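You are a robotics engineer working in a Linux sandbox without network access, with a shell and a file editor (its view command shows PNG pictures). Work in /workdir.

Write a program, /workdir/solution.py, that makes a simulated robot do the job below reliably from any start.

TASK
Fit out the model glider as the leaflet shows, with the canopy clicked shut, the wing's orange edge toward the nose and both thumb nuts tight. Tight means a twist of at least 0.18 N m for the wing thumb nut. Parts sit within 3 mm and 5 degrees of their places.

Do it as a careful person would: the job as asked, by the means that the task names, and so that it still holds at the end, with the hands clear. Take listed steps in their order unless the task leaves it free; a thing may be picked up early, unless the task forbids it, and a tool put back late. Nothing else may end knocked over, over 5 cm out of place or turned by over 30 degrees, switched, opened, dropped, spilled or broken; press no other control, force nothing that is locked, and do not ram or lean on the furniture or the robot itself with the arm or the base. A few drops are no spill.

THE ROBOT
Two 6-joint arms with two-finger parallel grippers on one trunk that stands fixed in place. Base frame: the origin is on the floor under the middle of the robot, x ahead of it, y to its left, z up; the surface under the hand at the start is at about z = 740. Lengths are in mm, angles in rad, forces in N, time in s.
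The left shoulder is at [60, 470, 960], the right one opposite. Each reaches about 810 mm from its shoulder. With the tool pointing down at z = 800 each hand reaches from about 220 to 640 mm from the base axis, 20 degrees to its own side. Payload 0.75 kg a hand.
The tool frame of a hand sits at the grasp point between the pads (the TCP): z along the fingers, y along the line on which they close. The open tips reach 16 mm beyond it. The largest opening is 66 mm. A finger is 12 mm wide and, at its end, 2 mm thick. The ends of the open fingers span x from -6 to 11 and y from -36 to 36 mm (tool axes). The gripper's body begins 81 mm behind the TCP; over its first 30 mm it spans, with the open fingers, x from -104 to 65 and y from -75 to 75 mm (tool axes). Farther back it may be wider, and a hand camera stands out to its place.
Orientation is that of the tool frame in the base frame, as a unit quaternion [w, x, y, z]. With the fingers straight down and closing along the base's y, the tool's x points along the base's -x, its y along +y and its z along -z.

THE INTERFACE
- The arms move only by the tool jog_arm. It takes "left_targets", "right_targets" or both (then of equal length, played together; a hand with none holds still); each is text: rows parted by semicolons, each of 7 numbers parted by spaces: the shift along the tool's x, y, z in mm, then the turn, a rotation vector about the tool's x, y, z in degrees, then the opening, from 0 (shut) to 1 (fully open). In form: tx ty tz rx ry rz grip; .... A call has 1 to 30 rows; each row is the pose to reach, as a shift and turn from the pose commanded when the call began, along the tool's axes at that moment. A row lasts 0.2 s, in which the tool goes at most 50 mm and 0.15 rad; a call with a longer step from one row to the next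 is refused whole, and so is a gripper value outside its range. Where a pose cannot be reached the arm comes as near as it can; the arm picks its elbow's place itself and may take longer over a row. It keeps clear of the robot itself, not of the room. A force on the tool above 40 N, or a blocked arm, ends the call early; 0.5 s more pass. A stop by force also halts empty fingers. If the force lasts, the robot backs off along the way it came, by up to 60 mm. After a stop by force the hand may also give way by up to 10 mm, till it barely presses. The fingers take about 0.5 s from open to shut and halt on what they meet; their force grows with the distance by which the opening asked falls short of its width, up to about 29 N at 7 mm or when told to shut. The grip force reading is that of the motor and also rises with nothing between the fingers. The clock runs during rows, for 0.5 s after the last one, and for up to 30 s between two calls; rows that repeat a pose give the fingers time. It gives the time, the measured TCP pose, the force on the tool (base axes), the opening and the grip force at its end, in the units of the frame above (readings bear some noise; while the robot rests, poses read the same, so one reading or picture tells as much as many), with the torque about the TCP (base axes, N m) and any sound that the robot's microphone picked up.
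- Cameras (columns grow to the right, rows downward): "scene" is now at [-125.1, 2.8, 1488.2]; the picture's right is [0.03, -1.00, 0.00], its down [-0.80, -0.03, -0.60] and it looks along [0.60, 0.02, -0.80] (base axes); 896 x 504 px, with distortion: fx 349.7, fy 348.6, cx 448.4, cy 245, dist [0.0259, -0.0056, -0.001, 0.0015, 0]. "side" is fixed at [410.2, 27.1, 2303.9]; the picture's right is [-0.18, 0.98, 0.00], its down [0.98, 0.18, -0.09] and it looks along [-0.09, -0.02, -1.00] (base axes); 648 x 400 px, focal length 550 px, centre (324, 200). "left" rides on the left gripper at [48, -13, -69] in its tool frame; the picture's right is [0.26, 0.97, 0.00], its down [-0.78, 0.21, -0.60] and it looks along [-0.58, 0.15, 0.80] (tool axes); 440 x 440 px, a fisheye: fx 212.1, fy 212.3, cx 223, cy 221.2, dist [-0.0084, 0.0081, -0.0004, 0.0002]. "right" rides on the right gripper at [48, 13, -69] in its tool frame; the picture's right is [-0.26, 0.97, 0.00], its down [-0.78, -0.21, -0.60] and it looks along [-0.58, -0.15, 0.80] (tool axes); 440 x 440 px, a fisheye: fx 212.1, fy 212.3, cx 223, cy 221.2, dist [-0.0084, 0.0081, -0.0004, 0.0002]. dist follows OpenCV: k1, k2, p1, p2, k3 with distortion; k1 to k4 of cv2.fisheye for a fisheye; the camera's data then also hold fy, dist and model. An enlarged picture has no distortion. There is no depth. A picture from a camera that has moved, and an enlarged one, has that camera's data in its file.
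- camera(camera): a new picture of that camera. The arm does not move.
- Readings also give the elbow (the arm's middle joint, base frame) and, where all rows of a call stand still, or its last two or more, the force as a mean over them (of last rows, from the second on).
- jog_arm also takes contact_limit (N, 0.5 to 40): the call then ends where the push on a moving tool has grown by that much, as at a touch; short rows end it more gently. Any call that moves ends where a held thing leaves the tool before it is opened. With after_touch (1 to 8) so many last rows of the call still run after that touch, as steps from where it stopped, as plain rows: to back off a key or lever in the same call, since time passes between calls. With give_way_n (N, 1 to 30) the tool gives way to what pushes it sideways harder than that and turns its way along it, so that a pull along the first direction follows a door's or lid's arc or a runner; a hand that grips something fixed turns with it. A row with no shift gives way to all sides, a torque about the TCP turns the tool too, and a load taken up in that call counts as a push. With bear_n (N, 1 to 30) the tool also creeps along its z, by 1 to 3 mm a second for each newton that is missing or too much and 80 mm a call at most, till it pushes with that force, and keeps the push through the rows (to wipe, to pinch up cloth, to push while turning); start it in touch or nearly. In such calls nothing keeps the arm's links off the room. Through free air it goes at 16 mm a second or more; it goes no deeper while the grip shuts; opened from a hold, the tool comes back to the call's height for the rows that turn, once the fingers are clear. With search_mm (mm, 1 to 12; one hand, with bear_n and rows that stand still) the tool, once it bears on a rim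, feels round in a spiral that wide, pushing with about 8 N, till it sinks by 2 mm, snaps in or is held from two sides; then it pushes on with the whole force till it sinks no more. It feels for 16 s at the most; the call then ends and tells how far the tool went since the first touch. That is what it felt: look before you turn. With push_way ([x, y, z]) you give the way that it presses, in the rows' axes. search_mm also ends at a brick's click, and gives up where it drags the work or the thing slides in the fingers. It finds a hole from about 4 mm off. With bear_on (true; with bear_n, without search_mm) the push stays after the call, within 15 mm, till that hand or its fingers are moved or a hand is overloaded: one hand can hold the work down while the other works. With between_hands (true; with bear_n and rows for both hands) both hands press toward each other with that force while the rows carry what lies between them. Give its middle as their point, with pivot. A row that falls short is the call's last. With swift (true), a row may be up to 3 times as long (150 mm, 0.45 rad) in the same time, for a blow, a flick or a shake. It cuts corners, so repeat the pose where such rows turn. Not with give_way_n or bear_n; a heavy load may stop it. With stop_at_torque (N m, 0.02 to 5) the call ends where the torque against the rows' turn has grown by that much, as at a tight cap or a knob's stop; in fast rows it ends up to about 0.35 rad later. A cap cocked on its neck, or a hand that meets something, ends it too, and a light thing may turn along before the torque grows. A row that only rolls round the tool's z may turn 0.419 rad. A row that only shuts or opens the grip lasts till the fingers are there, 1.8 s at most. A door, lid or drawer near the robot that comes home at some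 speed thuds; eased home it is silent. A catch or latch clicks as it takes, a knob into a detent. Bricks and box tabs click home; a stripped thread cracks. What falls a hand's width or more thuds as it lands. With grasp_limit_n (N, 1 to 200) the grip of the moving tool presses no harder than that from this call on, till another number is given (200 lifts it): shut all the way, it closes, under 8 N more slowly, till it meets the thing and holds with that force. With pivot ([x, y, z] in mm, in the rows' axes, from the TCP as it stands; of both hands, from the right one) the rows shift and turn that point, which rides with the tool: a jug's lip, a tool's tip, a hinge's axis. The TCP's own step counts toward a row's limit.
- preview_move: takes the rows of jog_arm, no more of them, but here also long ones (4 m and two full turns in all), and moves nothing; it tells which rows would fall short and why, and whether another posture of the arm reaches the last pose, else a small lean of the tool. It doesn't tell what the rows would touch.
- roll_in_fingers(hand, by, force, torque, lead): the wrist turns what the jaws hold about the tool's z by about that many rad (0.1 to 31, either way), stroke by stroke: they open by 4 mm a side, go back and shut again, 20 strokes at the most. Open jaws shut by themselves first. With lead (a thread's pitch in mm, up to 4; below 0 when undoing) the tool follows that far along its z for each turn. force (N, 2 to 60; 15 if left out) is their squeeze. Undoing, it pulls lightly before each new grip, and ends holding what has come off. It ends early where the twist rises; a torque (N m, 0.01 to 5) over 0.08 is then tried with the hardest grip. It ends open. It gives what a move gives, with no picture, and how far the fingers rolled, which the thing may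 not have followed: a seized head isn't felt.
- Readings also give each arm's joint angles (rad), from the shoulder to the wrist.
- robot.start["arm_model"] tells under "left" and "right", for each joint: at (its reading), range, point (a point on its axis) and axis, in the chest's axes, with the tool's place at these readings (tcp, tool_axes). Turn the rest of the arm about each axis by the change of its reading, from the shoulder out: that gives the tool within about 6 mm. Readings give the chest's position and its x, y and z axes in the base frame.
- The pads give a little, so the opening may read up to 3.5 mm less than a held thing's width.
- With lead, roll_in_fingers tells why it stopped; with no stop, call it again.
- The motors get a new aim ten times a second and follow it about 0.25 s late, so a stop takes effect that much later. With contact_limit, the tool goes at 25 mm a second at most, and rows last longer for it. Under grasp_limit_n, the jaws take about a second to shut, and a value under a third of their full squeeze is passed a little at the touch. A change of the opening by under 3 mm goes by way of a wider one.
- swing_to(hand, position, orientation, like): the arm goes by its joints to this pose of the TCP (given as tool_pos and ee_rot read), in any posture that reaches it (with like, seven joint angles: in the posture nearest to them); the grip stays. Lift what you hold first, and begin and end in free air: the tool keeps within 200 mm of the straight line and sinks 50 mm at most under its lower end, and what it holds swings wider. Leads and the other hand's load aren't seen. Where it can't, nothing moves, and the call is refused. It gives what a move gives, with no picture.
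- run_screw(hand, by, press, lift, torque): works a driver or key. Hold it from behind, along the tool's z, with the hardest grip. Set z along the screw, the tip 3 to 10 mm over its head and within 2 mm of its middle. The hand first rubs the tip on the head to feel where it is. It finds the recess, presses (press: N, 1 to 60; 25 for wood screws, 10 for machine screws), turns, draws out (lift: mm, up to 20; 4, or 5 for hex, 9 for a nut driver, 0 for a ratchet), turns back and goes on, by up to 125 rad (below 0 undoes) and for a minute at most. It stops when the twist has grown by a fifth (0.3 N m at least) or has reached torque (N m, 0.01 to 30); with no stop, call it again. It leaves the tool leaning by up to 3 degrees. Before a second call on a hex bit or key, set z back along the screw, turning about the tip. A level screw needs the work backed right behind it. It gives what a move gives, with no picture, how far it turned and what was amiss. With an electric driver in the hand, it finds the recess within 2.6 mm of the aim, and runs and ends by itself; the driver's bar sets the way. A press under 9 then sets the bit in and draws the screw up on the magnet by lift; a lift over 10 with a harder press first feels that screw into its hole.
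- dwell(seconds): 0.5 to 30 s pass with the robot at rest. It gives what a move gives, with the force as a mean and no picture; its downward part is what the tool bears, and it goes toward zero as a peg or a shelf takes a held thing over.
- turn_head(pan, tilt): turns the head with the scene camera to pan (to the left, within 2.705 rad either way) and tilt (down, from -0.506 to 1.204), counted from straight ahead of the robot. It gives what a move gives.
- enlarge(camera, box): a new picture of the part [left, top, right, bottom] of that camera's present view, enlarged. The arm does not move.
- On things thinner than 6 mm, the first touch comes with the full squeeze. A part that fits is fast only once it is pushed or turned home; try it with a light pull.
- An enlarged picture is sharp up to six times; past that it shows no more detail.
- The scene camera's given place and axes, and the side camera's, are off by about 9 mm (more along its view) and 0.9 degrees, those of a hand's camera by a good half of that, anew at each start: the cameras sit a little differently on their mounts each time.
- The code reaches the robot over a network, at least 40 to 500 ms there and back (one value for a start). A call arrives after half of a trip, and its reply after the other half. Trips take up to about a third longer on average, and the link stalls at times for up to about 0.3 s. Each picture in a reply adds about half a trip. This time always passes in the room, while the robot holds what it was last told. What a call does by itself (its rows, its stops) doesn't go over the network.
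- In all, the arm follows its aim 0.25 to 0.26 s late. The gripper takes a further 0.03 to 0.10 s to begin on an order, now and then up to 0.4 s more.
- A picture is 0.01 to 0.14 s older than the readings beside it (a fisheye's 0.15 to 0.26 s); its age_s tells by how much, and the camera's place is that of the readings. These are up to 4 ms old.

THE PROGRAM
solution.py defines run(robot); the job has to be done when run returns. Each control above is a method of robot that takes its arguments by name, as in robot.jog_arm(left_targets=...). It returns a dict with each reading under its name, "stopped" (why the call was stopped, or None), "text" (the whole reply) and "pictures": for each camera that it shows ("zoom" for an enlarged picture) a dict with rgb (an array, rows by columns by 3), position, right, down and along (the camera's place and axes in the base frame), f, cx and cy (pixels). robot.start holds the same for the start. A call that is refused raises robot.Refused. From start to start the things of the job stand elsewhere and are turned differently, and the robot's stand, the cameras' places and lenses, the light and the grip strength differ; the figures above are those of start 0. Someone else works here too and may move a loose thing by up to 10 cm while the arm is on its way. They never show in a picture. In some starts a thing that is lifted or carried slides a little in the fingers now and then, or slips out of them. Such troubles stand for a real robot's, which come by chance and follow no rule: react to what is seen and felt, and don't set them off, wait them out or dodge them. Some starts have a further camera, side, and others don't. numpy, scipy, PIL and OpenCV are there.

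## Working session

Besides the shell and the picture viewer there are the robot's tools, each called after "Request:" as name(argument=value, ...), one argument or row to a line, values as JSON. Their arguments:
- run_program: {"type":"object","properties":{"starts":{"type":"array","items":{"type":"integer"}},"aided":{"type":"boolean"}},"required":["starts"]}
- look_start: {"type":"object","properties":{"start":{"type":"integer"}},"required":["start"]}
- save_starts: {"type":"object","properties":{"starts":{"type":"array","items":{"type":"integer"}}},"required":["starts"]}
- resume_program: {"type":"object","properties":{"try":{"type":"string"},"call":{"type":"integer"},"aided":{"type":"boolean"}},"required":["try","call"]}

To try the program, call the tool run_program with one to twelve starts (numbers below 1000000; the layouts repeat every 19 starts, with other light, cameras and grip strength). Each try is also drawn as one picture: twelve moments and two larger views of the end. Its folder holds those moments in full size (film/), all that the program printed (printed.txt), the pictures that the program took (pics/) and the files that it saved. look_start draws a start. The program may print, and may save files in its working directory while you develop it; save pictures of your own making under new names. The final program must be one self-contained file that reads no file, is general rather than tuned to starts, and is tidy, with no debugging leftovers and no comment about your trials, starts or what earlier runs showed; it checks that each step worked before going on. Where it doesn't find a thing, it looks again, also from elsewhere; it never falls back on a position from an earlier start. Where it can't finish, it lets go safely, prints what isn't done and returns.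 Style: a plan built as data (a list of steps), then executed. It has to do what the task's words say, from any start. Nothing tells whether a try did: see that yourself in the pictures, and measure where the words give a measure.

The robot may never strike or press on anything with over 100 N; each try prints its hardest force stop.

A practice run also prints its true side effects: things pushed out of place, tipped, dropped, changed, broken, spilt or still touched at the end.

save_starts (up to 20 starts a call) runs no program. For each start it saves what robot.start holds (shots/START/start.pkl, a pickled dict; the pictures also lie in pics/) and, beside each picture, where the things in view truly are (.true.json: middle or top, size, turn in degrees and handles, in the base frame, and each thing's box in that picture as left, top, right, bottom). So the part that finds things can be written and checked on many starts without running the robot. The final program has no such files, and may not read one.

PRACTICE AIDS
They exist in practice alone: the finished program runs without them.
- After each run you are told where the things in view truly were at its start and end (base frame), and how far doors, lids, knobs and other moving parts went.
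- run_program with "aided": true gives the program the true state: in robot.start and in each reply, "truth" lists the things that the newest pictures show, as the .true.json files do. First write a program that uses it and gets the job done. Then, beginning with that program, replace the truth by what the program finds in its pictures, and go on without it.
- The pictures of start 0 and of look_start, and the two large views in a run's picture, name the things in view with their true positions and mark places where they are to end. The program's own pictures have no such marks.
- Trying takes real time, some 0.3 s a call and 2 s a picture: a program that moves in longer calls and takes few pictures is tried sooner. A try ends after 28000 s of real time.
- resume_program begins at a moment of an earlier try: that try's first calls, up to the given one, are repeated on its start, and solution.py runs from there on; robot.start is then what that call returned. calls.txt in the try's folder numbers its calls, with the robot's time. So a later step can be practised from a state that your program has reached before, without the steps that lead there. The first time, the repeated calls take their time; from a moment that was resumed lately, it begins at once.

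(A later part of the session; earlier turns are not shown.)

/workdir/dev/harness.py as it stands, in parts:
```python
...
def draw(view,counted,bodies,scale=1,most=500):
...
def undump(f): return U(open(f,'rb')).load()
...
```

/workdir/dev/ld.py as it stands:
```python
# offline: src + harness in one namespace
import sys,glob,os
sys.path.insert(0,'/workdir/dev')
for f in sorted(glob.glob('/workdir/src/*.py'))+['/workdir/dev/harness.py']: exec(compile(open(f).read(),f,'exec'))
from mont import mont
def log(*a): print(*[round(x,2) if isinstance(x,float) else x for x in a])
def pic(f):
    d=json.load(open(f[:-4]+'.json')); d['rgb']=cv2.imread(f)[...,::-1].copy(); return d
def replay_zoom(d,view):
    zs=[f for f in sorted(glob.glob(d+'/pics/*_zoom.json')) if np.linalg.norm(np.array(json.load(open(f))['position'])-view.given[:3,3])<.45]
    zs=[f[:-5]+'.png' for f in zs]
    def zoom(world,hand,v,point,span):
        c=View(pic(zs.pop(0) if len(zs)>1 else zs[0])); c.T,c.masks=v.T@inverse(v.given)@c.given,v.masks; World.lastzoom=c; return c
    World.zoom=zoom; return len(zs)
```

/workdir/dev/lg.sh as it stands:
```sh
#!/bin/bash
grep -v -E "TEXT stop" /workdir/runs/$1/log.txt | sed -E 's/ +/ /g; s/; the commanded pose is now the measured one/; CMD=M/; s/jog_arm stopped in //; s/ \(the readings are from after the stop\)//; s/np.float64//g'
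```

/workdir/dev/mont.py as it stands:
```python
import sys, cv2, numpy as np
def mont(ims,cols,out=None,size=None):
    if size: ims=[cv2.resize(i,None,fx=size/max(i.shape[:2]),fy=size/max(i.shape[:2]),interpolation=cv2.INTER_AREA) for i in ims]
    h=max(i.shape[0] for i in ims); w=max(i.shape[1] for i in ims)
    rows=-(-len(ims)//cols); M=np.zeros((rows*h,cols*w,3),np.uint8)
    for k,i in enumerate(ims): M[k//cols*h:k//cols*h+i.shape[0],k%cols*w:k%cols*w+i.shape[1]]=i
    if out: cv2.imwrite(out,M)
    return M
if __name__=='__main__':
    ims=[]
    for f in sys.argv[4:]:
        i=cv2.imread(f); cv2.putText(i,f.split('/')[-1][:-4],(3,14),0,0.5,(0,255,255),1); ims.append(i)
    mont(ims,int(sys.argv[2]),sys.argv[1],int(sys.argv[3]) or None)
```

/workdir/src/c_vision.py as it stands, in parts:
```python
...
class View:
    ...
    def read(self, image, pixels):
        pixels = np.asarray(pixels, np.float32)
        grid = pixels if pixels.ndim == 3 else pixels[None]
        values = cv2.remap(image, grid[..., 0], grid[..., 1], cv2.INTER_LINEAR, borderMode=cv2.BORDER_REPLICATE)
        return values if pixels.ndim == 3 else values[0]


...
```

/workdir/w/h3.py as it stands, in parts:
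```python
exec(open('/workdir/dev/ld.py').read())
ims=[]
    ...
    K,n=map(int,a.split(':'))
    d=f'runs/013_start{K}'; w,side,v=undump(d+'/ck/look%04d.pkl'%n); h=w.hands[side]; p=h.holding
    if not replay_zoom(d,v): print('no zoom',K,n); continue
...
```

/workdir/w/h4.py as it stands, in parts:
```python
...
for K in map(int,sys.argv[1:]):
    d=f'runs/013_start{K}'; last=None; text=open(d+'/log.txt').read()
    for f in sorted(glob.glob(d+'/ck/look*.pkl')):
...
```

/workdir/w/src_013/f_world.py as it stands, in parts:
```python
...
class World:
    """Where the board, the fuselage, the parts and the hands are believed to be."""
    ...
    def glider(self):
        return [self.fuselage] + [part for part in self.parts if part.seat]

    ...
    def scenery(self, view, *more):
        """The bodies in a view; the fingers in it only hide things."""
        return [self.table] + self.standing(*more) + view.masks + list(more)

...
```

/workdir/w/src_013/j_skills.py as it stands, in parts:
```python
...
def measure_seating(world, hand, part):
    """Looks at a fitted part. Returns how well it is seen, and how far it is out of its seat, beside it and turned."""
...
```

View /workdir/w/m.png

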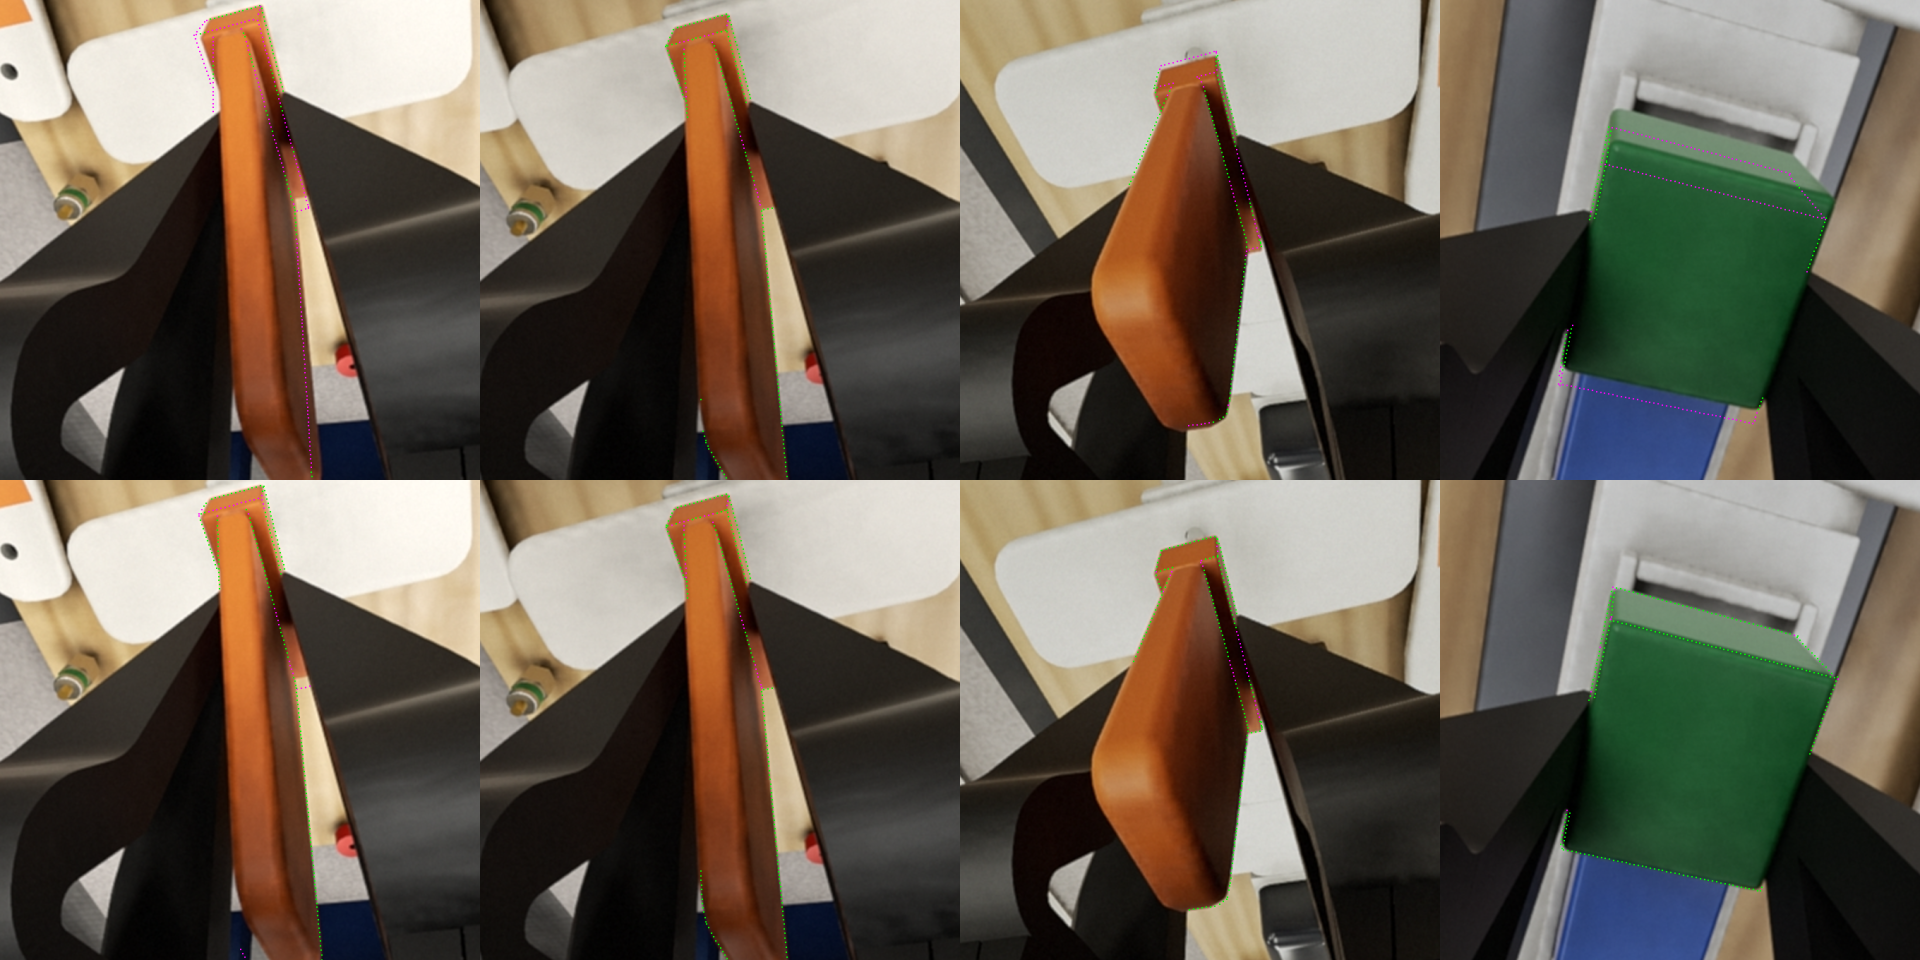

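```bash
cd /workdir && cat > w/m1.py <<'EOF'
exec(open('/workdir/dev/ld.py').read())
ims=[]
for K in map(int,sys.argv[2:]):
    d=f'runs/013_start{K}'; text=open(d+'/log.txt').read(); k=0
    for m in re.finditer(r'\[(\d+) \d+\] measure_seating (\w+) (.*)',text):
        n=int(m[1]); k+=m[2]=='nut'
        if m[2]=='nut' and k%6!=1: continue
        w,side,v=undump(d+'/ck/look%04d.pkl'%(n-1)); h=w.hands[side]; w2,p2,_=undump(d+'/ck/seat%04d.pkl'%n); p=w.parts[w2.parts.index(p2)]
        if not replay_zoom(d,v): continue
        w.snap=lambda h:v; r=measure_seating(w,h,p); print(K,n,m[2],m[3][:44],'-> %.2f out %.1f beside %.1f turned %.1f'%r[:4],'seen %.2f'%(w.seen or 0),flush=True)
        if K==4 and m[2]=='battery':
            c=World.lastzoom; p.T=r.T; ims.append(cv2.resize(draw(c,w.glider(),w.scenery(c),2),(640,640),interpolation=cv2.INTER_AREA))
if ims: cv2.imwrite('w/m.png',np.hstack(ims[:3]))
EOF
(OMP_NUM_THREADS=1 python3 w/m1.py a 4 8 9 > w/o1.txt 2>&1 & OMP_NUM_THREADS=1 python3 w/m1.py b 6 12 7 1 > w/o2.txt 2>&1; wait); cat w/o1.txt w/o2.txt
```

```text
4 381 ballast sup 0.78 out -1.1 beside 0.4 turned 0.7 -> 0.79 out -0.8 beside 0.4 turned 0.8 seen 0.52
4 418 battery sup 0.37 out 3.2 beside 0.5 turned 0.8 -> 0.35 out 2.4 beside 0.3 turned 0.6 seen 0.47
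4 429 battery sup 0.38 out 4.9 beside 0.9 turned 1.8 -> 0.37 out 3.0 beside 0.9 turned 1.8 seen 0.48
4 439 battery sup 0.36 out 3.1 beside 0.6 turned 1.3 -> 0.36 out 3.0 beside 0.6 turned 1.3 seen 0.49
4 482 battery sup 0.61 out 3.9 beside 0.1 turned 0.2 -> 0.77 out 0.3 beside 0.6 turned 0.8 seen 0.56
4 493 battery sup 0.72 out 1.3 beside 0.4 turned 1.7 -> 0.75 out 0.8 beside 0.1 turned 1.0 seen 0.57
4 541 logger sup 0.73 out 0.6 beside 0.3 turned 0.9 -> 0.75 out 0.6 beside 0.4 turned 0.7 seen 0.60
4 584 canopy sup 0.85 out -0.8 beside 0.8 turned 0.6 -> 0.85 out -0.9 beside 0.8 turned 0.6 seen 0.62
8 47 canopy sup 0.83 out -0.7 beside 0.1 turned 0.5 -> 0.83 out -0.7 beside 0.1 turned 0.5 seen 0.63
8 96 nose sup 0.88 out 0.4 beside 0.2 turned 0.5 -> 0.88 out 0.3 beside 0.2 turned 0.6 seen 0.70
8 136 tailplane sup 0.87 out 0.4 beside 0.2 turned 1.3 -> 0.86 out 0.4 beside 0.2 turned 1.3 seen 0.68
8 182 fin sup 0.70 out -0.3 beside 0.2 turned 0.3 -> 0.71 out -0.3 beside 0.2 turned 0.3 seen 0.67
9 47 canopy sup 0.94 out -0.0 beside 0.3 turned 0.1 -> 0.91 out 0.0 beside 0.3 turned 0.1 seen 0.75
9 99 nose sup 0.92 out -0.3 beside 0.1 turned 0.3 -> 0.92 out -0.3 beside 0.1 turned 0.3 seen 0.78
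9 160 tailplane sup 0.85 out 0.3 beside 0.2 turned 0.5 -> 0.83 out 0.1 beside 0.2 turned 0.3 seen 0.70
9 207 fin sup 0.72 out 0.7 beside 0.1 turned 1.5 -> 0.72 out 0.7 beside 0.1 turned 1.5 seen 0.67
6 213 ballast sup 0.84 out 0.0 beside 0.6 turned 0.7 -> 0.86 out 0.7 beside 0.4 turned 0.7 seen 0.60
6 245 battery sup 0.83 out 1.5 beside 0.5 turned 0.9 -> 0.85 out 0.8 beside 0.5 turned 0.6 seen 0.61
6 301 logger sup 0.86 out 0.7 beside 0.2 turned 0.8 -> 0.86 out 0.5 beside 0.1 turned 0.8 seen 0.66
6 336 canopy sup 0.90 out 0.0 beside 0.2 turned 0.2 -> 0.89 out -0.1 beside 0.4 turned 0.3 seen 0.73
12 226 ballast sup 0.69 out -0.2 beside 0.3 turned 0.5 -> 0.74 out 0.3 beside 0.4 turned 1.0 seen 0.53
12 955 logger sup 0.77 out 1.0 beside 0.7 turned 0.9 -> 0.78 out 0.6 beside 0.5 turned 1.1 seen 0.51
12 991 canopy sup 0.92 out 0.0 beside 0.1 turned 0.8 -> 0.92 out 0.1 beside 0.1 turned 0.8 seen 0.61
7 69 nut sup 0.76 out 5.4 beside 0.3 turned 0.3 -> 0.76 out 5.4 beside 0.3 turned 0.3 seen 0.63
7 144 nut sup 0.80 out 1.7 beside 0.3 turned 0.4 -> 0.81 out 1.7 beside 0.3 turned 0.4 seen 0.55
7 248 nut sup 0.80 out 5.7 beside 0.3 turned 0.1 -> 0.81 out 5.7 beside 0.3 turned 0.1 seen 0.62
7 318 nut sup 0.80 out 1.0 beside 0.1 turned 0.3 -> 0.80 out 1.0 beside 0.1 turned 0.3 seen 0.66
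7 466 nut sup 0.78 out -0.2 beside 0.2 turned 0.2 -> 0.79 out -0.2 beside 0.2 turned 0.2 seen 0.70
1 73 nut sup 0.79 out 4.5 beside 0.2 turned 0.7 -> 0.79 out 4.5 beside 0.2 turned 0.7 seen 0.49
1 132 nut sup 0.82 out 4.1 beside 0.3 turned 0.1 -> 0.82 out 4.1 beside 0.3 turned 0.1 seen 0.51
1 195 nut sup 0.82 out 2.6 beside 0.2 turned 0.1 -> 0.82 out 4.8 beside 0.3 turned 0.2 seen 0.55
1 302 sensor sup 0.01 out -0.3 beside 0.1 turned 0.0 -> 0.01 out 2.6 beside 0.0 turned 0.1 seen 0.38
1 313 sensor sup 0.00 out 0.3 beside 0.0 turned 0.1 -> 0.01 out -0.5 beside 0.0 turned 0.0 seen 0.52
1 446 sensor sup 0.06 out -0.3 beside 0.1 turned 0.0 -> 0.05 out -0.4 beside 0.1 turned 0.1 seen 0.41
1 457 sensor sup 0.00 out 2.4 beside 0.0 turned 0.0 -> 0.01 out 2.3 beside 0.0 turned 0.0 seen 0.53
```

View /workdir/w/m.png

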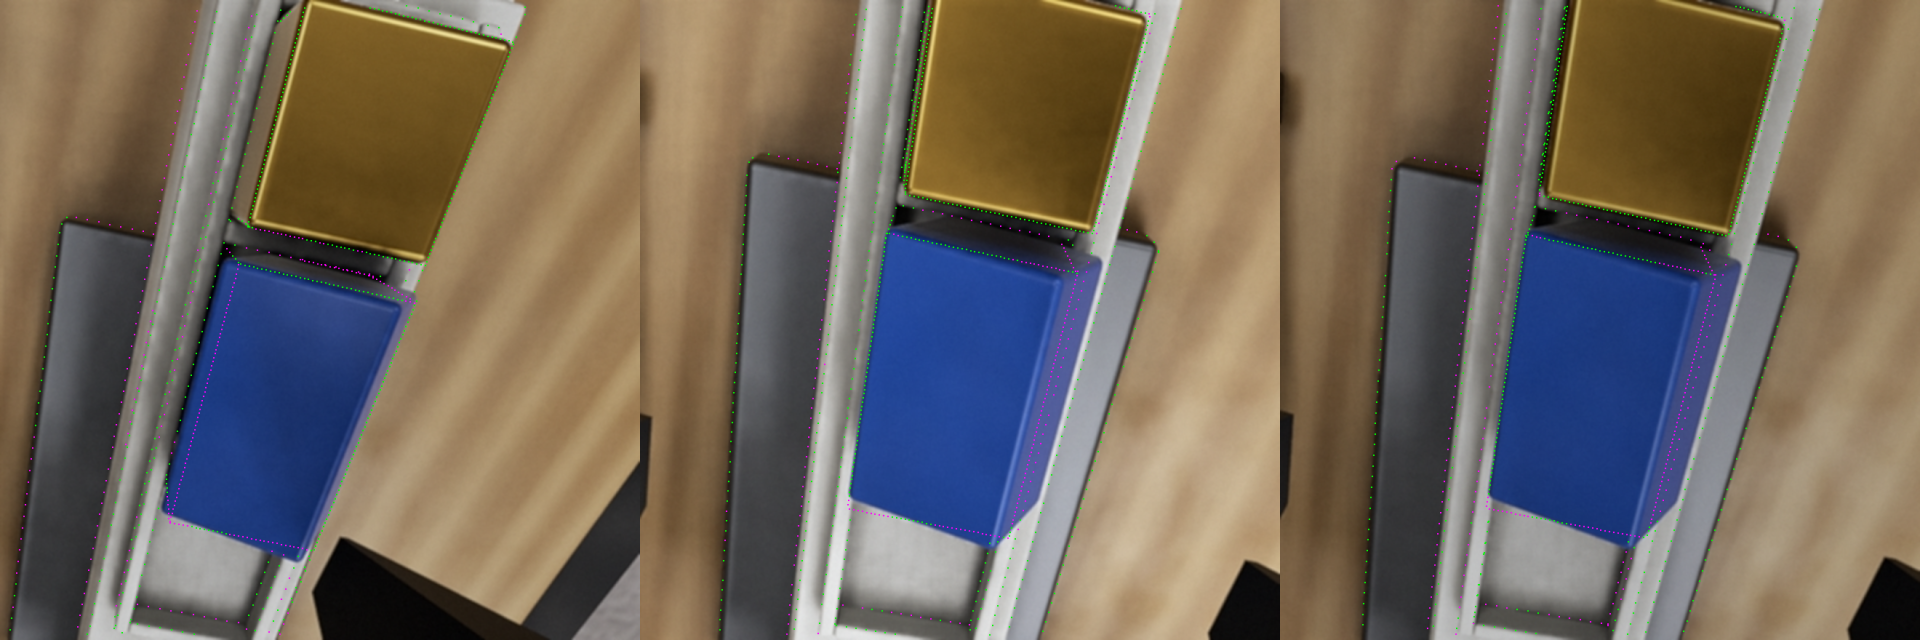

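```bash
cd /workdir && dev/lg.sh 013_start4 | awk -F'[][ ]' '$2>=392 && $2<=429' | cut -c1-170; python3 - <<'EOF'
import cv2,glob,numpy as np
fs=['runs/013_start4/ck/%04d_look.jpg'%n for n in(399,406,409,412)]
ims=[]
for f in fs:
    im=cv2.imread(f); im=im[:,-im.shape[0]:]; im=cv2.resize(im,(480,480),interpolation=cv2.INTER_AREA); cv2.putText(im,f[9:],(4,14),0,.5,(0,255,255)); ims.append(im)
cv2.imwrite('w/m.png',np.hstack(ims))
EOF
```

```text
[392 960] pick_up battery True gap 25.0 [-1.6 0.6 -6.3]
[395 964] see l d [0.3 0.5 0 0.1 0 0.1] fus [-0.1 0.2 -0.1] sup 0.51 hold [0.2 1.5 0.6 0.1 -0.7 0.2] 0.72
[395 964] look [-2.9 -1.9 24.7] rot [0.5 -0.8 -0.1] F [-1.2 2.2 1.4]
[397 969] creep l [-0.2 -0.7 0.5 -0.7 0.8 0] [-1.3 0.5 1.2]
[399 969] see l d [0.1 0.3 -0.3 0 0.1 0] fus [-0.1 0.1 0] sup 0.54 hold [0 -0.2 -0.3 -0.3 0.3 -0.3] 0.59
[399 969] look [-0.7 -2.5 11.9] rot [-1 1 -0.4] F [-1.3 0.5 1.2]
[400 973] creep l [1.6 1.2 1.3 -0.6 1 -0.2] [-0.8 1.3 2.9]
[401 974] creep l [0.7 2.6 -0.3 -0.1 1.2 0.2] [-1.7 3.8 1.4]
[402 976] creep l [0.7 0.6 -2.1 -0.6 1.2 0.3] [0.2 -1.5 1.9]
[403 978] creep l [0.3 -0.2 -1.5 -0.8 1.4 -0.1] [9 -11.3 -1.3]
[403 978] line_up [-0.1 -0.4 8.5] rot [-0.8 1.4 -0.1] F [9 -11.3 -1.3]
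[404 981] creep l [0.1 1.3 3.1 -0.5 1.6 0] [-6 7.3 2.1]
[406 981] see l d [0.1 0.1 0.1 0 0 0] fus [-0.1 0.1 0.1] sup 0.54 hold [0 0.1 0.2 0.1 -0.2 0.2] 0.58
[406 981] look [-0.7 -1 6.2] rot [-0.5 1.2 0.2] F [-6 7.3 2.1]
[407 1001] TEXT the left tool went since the first touch: [-2.3, -1.0, -0.6]
[407 1001] feel_for_mouth [0.1 -0.3 -0.4] rot [-1.4 -0.4 2.3] F [0.9 0.5 7.5]
[409 1001] see l d [-0.1 0.1 0.3 0 0 0] fus [0.5 -1.4 0.9] sup 0.52 hold [0.2 -0.2 -0.3 0.1 0 -0.2] 0.75
[409 1001] look [0.3 -0.7 -0.6] rot [-1.2 -0.5 1.3] F [0.9 0.5 7.5]
[410 1004] push l 2.0 [9.1 94 89.7] [12.4 -7 10]
[412 1004] see l d [0 0 0.1 0 0 0] fus [0.5 -1.5 1] sup 0.52 hold [-0.1 0.3 0.3 0.6 -0.2 0.1] 0.78
[412 1004] look [0.2 -0.4 -0.3] rot [-0.6 -0.8 1.4] F [12.4 -7 10]
[413 1007] push_home [0 2 0] rot [-0.6 -0.6 1.2] F [7.4 -0.6 7.2]
[414 1009] grip 49.0 49.6 [-3.9 87.5 86]
[416 1012] grip 66.0 65.9 [-22.2 82.6 118.6]
[417 1012] see l d [0.1 0 0 0 0 0] fus [-4.1 -0.4 3.8] sup 0.45
[418 1012] measure_seating battery sup 0.37 out 3.2 beside 0.5 turned 0.8
[420 1016] see l d [0.2 0.1 -0.3 0 0 0] fus [-4.4 -0.4 3.7] sup 0.44
[422 1021] creep l [-0.2 -0.8 1.1 0.2 -0.4 -0.1] [-3.4 4.9 0.9]
[423 1023] creep l [-0.1 -1 5.6 0.2 -0.4 -0.1] [-2.2 2.9 7.1]
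[424 1025] push l 4.0 [-0.9 94.8 104.7] [-2 2.5 10.5]
[424 1025] press_on left [-0.9 94.8 104.7] z [.01 .00 -1.00] [-2 2.5 10.5]
[427 1030] grip 66.0 65.9 [-2.7 95.8 144.5]
[428 1030] see l d [0.1 0 -0.2 0 0 0] fus [-4 -0.6 3.8] sup 0.46
[429 1030] measure_seating battery sup 0.38 out 4.9 beside 0.9 turned 1.8
```

View /workdir/w/m.png

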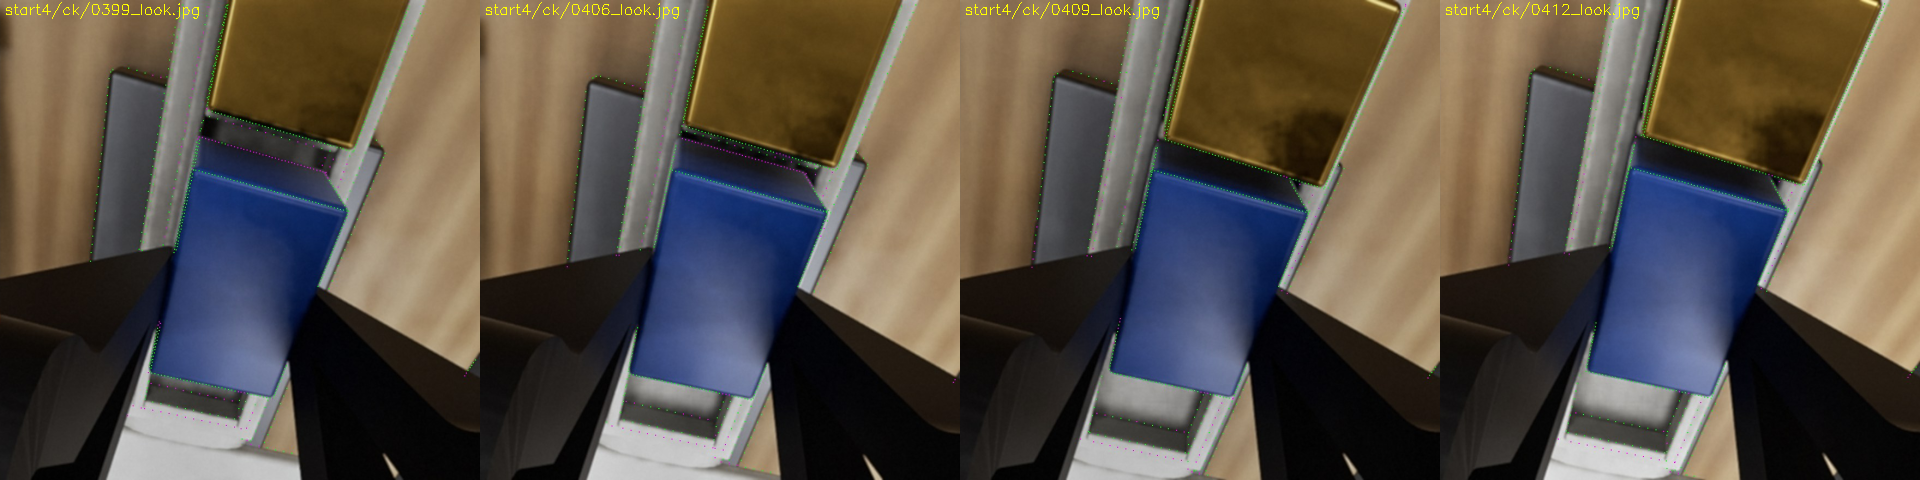

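```bash
cd /workdir; wc -l src/*.py dev/*.py; cat dev/build.py; cat dev/harness.py; cat dev/wrap.py
```

```text
   220 src/a_geometry.py
   115 src/b_models.py
   324 src/c_vision.py
   303 src/d_arm.py
   188 src/e_parts.py
   178 src/f_world.py
   144 src/h_routes.py
   283 src/i_finding.py
   327 src/j_skills.py
    40 src/k_nuts.py
    68 src/l_plan.py
    53 dev/ba.py
    36 dev/base.py
     4 dev/build.py
    11 dev/draw.py
    34 dev/e1.py
    34 dev/e2.py
    28 dev/e3.py
    57 dev/e4.py
    88 dev/e5.py
    21 dev/e6.py
    73 dev/e7.py
    17 dev/e8.py
    60 dev/e9.py
    56 dev/fing.py
    39 dev/geo.py
    62 dev/harness.py
    47 dev/kin0.py
    14 dev/ld.py
     8 dev/lib.py
    58 dev/mock.py
    13 dev/mont.py
    56 dev/par0.py
     9 dev/plot.py
    24 dev/replay.py
    17 dev/t1.py
    15 dev/t2.py
    13 dev/vis0.py
    81 dev/wrap.py
    44 dev/wrap_old.py
  3262 total
import glob,sys
text='\n\n'.join(open(f).read().rstrip('\n')+'\n' for f in sorted(glob.glob('/workdir/src/*.py')))
for f in sys.argv[1:]: text+='\n\n'+open(f).read()
open('/workdir/solution.py','w').write(text)
import os, pickle, time, json, glob, sys, traceback
np.set_printoptions(precision=2,suppress=True,linewidth=250)
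START=int(os.path.basename(os.getcwd()).split('start')[-1].split('_')[0]) if 'start' in os.path.basename(os.getcwd()) else 0
LOG=None; ROB=None
def log(*a):
    global LOG
    if LOG is None: LOG=open('log.txt','a',buffering=1)
    print('[%d %.0f]'%(ROB.n,ROB.t) if ROB else '',*[round(x,2) if isinstance(x,float) else x for x in a],file=LOG)
class Rec:
    def __init__(s,robot,n=0):
        global ROB
        s.r=robot; s.start=robot.start; s.Refused=robot.Refused; s.n=n; s.t=0; s.calls=[]; ROB=s; s.wall=0
    def __getattr__(s,n):
        f=getattr(s.r,n)
        def g(**k):
            t=time.time(); s.n+=1; r=f(**k); s.wall+=time.time()-t; s.t=r.get('t',s.t); s.calls.append((s.n,n,k,{a:b for a,b in r.items() if a!='pictures'}))
            if r['stopped']: log('STOPPED',n,r['stopped'])
            for line in r['text'].split('\n'):
                if n not in('camera','enlarge') and not line.startswith(('t:','left','right','chest','head','stop')): log('TEXT',line[:400])
            return r
        return g
    def save(s): pickle.dump(s.calls,open('calls.pkl','wb'))
def draw(view,counted,bodies,scale=1,most=500):
    im=cv2.resize(view.rgb[...,::-1],None,fx=scale,fy=scale,interpolation=cv2.INTER_CUBIC)
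    for b in counted:
        e=Edges(view,b,bodies,most)
        if not len(e.uv): continue
        t=e.matches()
        for u,tt in zip(e.uv,t):
            x,y=((u+.5)*scale).astype(int); im[y:y+1+(scale>1),x:x+1+(scale>1)]=(0,255,0) if tt>.3 else (255,0,255)
    return im
def tw(A,B):
    d=twist_between(A,B); return np.r_[d[:3],d[3:]/DEG].round(2)
def _vget(s): d=dict(s.__dict__); d.pop('signal',None); d['rgb']=cv2.imencode('.png',d['rgb'])[1]; return d
def _vset(s,d): s.__dict__.update(d); s.rgb=cv2.imdecode(s.rgb,1); s.signal=cv2.GaussianBlur(s.rgb.astype(np.float32) @ CHANNELS.T, (0, 0), 0.6)
View.__getstate__=_vget; View.__setstate__=_vset
class P(pickle.Pickler):
    def persistent_id(s,o):
        if isinstance(o,Rec): return 'robot'
        if isinstance(o,Kind): return 'kind:'+[k for k,v in KINDS.items() if v is o][0]
        if isinstance(o,Shape):
            for k,v in KINDS.items():
                if v.shape is o: return 'shape:'+k
            for k in('TABLE','BOARD','FUSELAGE'):
                if globals()[k] is o: return 'g:'+k
        if isinstance(o,type) and globals().get(o.__name__) is o and o.__module__==World.__module__: return 'g:'+o.__name__
class U(pickle.Unpickler):
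    def persistent_load(s,i):
        if i=='robot': return ROB
        a,b=i.split(':'); return globals()[b] if a=='g' else KINDS[b] if a=='kind' else KINDS[b].shape
def dump(o,f): P(open(f,'wb')).dump(o)
def undump(f): return U(open(f,'rb')).load()
NAMES={'nose ballast':'ballast','model battery':'battery','flight logger':'logger','canopy':'canopy','wing thumb nut':'nut','wingtip sensor':'sensor'}
def true_things(K): return json.load(open(glob.glob(f'/workdir/shots/{K%19}/pics/*scene.true.json')[0]))['things']
def true_board(K): return np.array([x for x in true_things(K) if 'board' in x['name']][0]['centre'][:2]+[752.])
def true_parts(K):
    th=json.load(open(glob.glob(f'/workdir/shots/{K%19}/pics/*scene.true.json')[0]))['things']; B=[x for x in th if 'board' in x['name']][0]['centre']; out=[]
    for t in th:
        if t['name'] in NAMES:
            p=Part(NAMES[t['name']]); p.T=shift(np.array(t['centre'])-[B[0],B[1],752])@turn(Z,(t['yaw']+(30 if p.name=='sensor' else 90))*DEG)@shift(-p.kind.centre); p.tilt=t['tilt']; out.append(p)
    return out

import functools
def ck(o,name):
    os.makedirs('ck',exist_ok=True); dump(o,'ck/%s%04d.pkl'%(name,ROB.n if ROB else 0))
def jpg(name,im): os.makedirs('ck',exist_ok=True); cv2.imwrite('ck/%04d_%s.jpg'%(ROB.n,name),im,[cv2.IMWRITE_JPEG_QUALITY,88])
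def r1(v): return '['+' '.join('%.1f'%x for x in np.ravel(v)).replace('-0.0','0').replace('.0','')+']'
def r2(v): return '['+' '.join('%.2f'%x for x in np.ravel(v)).replace('0.','.')+']'
LASTZOOM=[None]
_zoom=World.zoom
def zoom(world,*a,**k): LASTZOOM[0]=_zoom(world,*a,**k); return LASTZOOM[0]
World.zoom=zoom
_look=World.look
def look(world,hand,view=None,**k):
    view=view or world.snap(hand); ck((world,hand.side,view),'look')
    T0=hand.pose(); H0=hand.hold
    view=_look(world,hand,view,**k)
    log('see',hand.side[0],'d',r1(tw(T0,hand.pose())),'fus',r1(tw(shift(10,0,0),world.fuselage.T)[[0,1,5]]),'sup',world.seen and float(world.seen),
        *(['hold',r1(tw(hand.pose()@H0,hand.held_pose())),hand.hold_support] if hand.holding else []))
    bodies=[world.table]+world.standing()+view.masks[:2]+([hand.holding] if hand.holding else []); counted=[b for b in bodies[1:] if not b.mask]
    im=draw(view,counted,bodies,2)
    if hand.holding: im=np.hstack([im,cv2.resize(draw(LASTZOOM[0],counted,bodies,2),im.shape[1::-1])])
    jpg('look',im)
    return view
World.look=look
def fx(hand): return r1(hand.force)
def wrap_log(owner,name,fmt,pre=None):
    f=getattr(owner,name) if isinstance(owner,type) else globals()[name]
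    def g(*a,**k):
        if pre: pre(*a,**k)
        t=time.process_time(); r=f(*a,**k); dt=time.process_time()-t; m=fmt(r,*a,**k)
        if m is not None: log(name,*m,*(['%.0fs'%dt] if dt>4 else []))
        return r
    setattr(owner,name,g) if isinstance(owner,type) else globals().__setitem__(name,g)
def lie(p): return None if p.T is None else r1(p.middle())+' up'+r2(p.T[2,:3])
def shot(world,part,view,tag):
    if part.T is not None and view is not None: jpg(tag+'_'+part.name,draw(view,[part],world.scenery(view,part),2))
wrap_log(None,'recognise',lambda r,w,p,v,pl:(shot(w,p,v,'rec'),(p.name,r1(pl),float(r),lie(p)))[1],lambda w,p,v,pl:ck((w,p,v,pl),'rec_'+p.name))
wrap_log(None,'confirm',lambda r,w,h,p:(shot(w,p,LASTZOOM[0],'con'),ck((w,p,LASTZOOM[0]),'con'),(p.name,r,lie(p),p.T is not None and w.support(p,LASTZOOM[0])))[2])
wrap_log(None,'plan_route',lambda r,w,p,g:(p.name,None) if r is None else (p.name,float(r.cost),r.hand.side,'z',r2(r.pick[:3,2]),'w',r.grasp.width,'stage',None if r.staging is None else r1(r.staging[:3,3])))
wrap_log(None,'pick_up',lambda r,w,p,ro:(p.name,r,'gap',ro.hand.gap,fx(ro.hand)))
wrap_log(None,'set_down',lambda r,w,h,*a:(h.side,))
wrap_log(None,'press_on',lambda r,*a:(r.side,r1(r.pose()[:3,3]),'z',r2(r.pose()[:3,2]),fx(r)))
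def _ms(r,w,h,p):
    home=p.T; p.T=r.T; shot(w,p,LASTZOOM[0],'seat'); p.T=home; ck((w,p,LASTZOOM[0]),'seat')
    return (p.name,'sup %.2f out %.1f beside %.1f turned %.1f'%r[:4])
wrap_log(None,'measure_seating',_ms)
def ms(m): return (r1(m.offset()),'rot',r1(tw(m.target(m.out()),m.hand.pose())[3:]),'F',fx(m.hand))
for n in('look','line_up','feel_for_mouth','push_home','back_off'): wrap_log(Mating,n,lambda r,m,*a:ms(m))
wrap_log(Hand,'push',lambda r,h,way,d,**k:(h.side[0],float(d),r1(h.pose()[:3,3]),fx(h)))
wrap_log(Hand,'creep',lambda r,h,T,*a,**k:(h.side[0],r1(tw(T,h.pose())),fx(h)) if r else None)
wrap_log(Hand,'grip',lambda r,h,o,**k:(float(o),h.gap,r1(h.pose()[:3,3])))
def report(world):
    for t in true_parts(START):
        ps=[p for p in world.parts if p.name==t.name and p.T is not None]
        p=min(ps,key=lambda p:np.linalg.norm(p.middle()-t.middle())) if ps else None
        log('FOUND',t.name,'tilt',t.tilt,*(('MISSING',) if p is None else (r1(p.middle()-t.middle()),'tilt',round(angle_between(p.T[:3,2],Z)/DEG))))
def cheat(world):
    for t in true_parts(START):
        p=[p for p in world.parts if p.name==t.name and p.T is None][0]; p.T=t.T
        if t.tilt>45: p.T=p.kind.resting(-Z if t.tilt>150 else Y if p.name=='sensor' else X,0.4,*t.middle()[:2],0 if (np.abs(t.middle()[:2])<BOARD_HALF).all() else -12)
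    for p in world.parts:
        if p.T is None: p.T=HOLDERS[p.name]
        p.holder=None
def run_steps(robot,steps):
    robot=Rec(robot); t0=time.time()
    try:
        world=World(robot)
        for title,skill,args in steps:
            for attempt in range(3):
                log('=====',title,attempt); ck((world,title),'step')
                try:
                    if attempt: recover(world)
                    skill(world,*args); break
                except (Trouble,robot.Refused) as e: log('TROUBLE',repr(e))
                except Exception: log(traceback.format_exc()); print(traceback.format_exc()[-400:])
            else:
                log('GAVE UP',title); print('gave up',title); recover(world)
            if skill is find_parts: report(world)
            robot.save()
        for h in world.hands.values(): park(world,h)
    except Exception: log(traceback.format_exc()); print(traceback.format_exc()[-600:])
    finally: robot.save(); log('wall',time.time()-t0,robot.wall,time.process_time())
```

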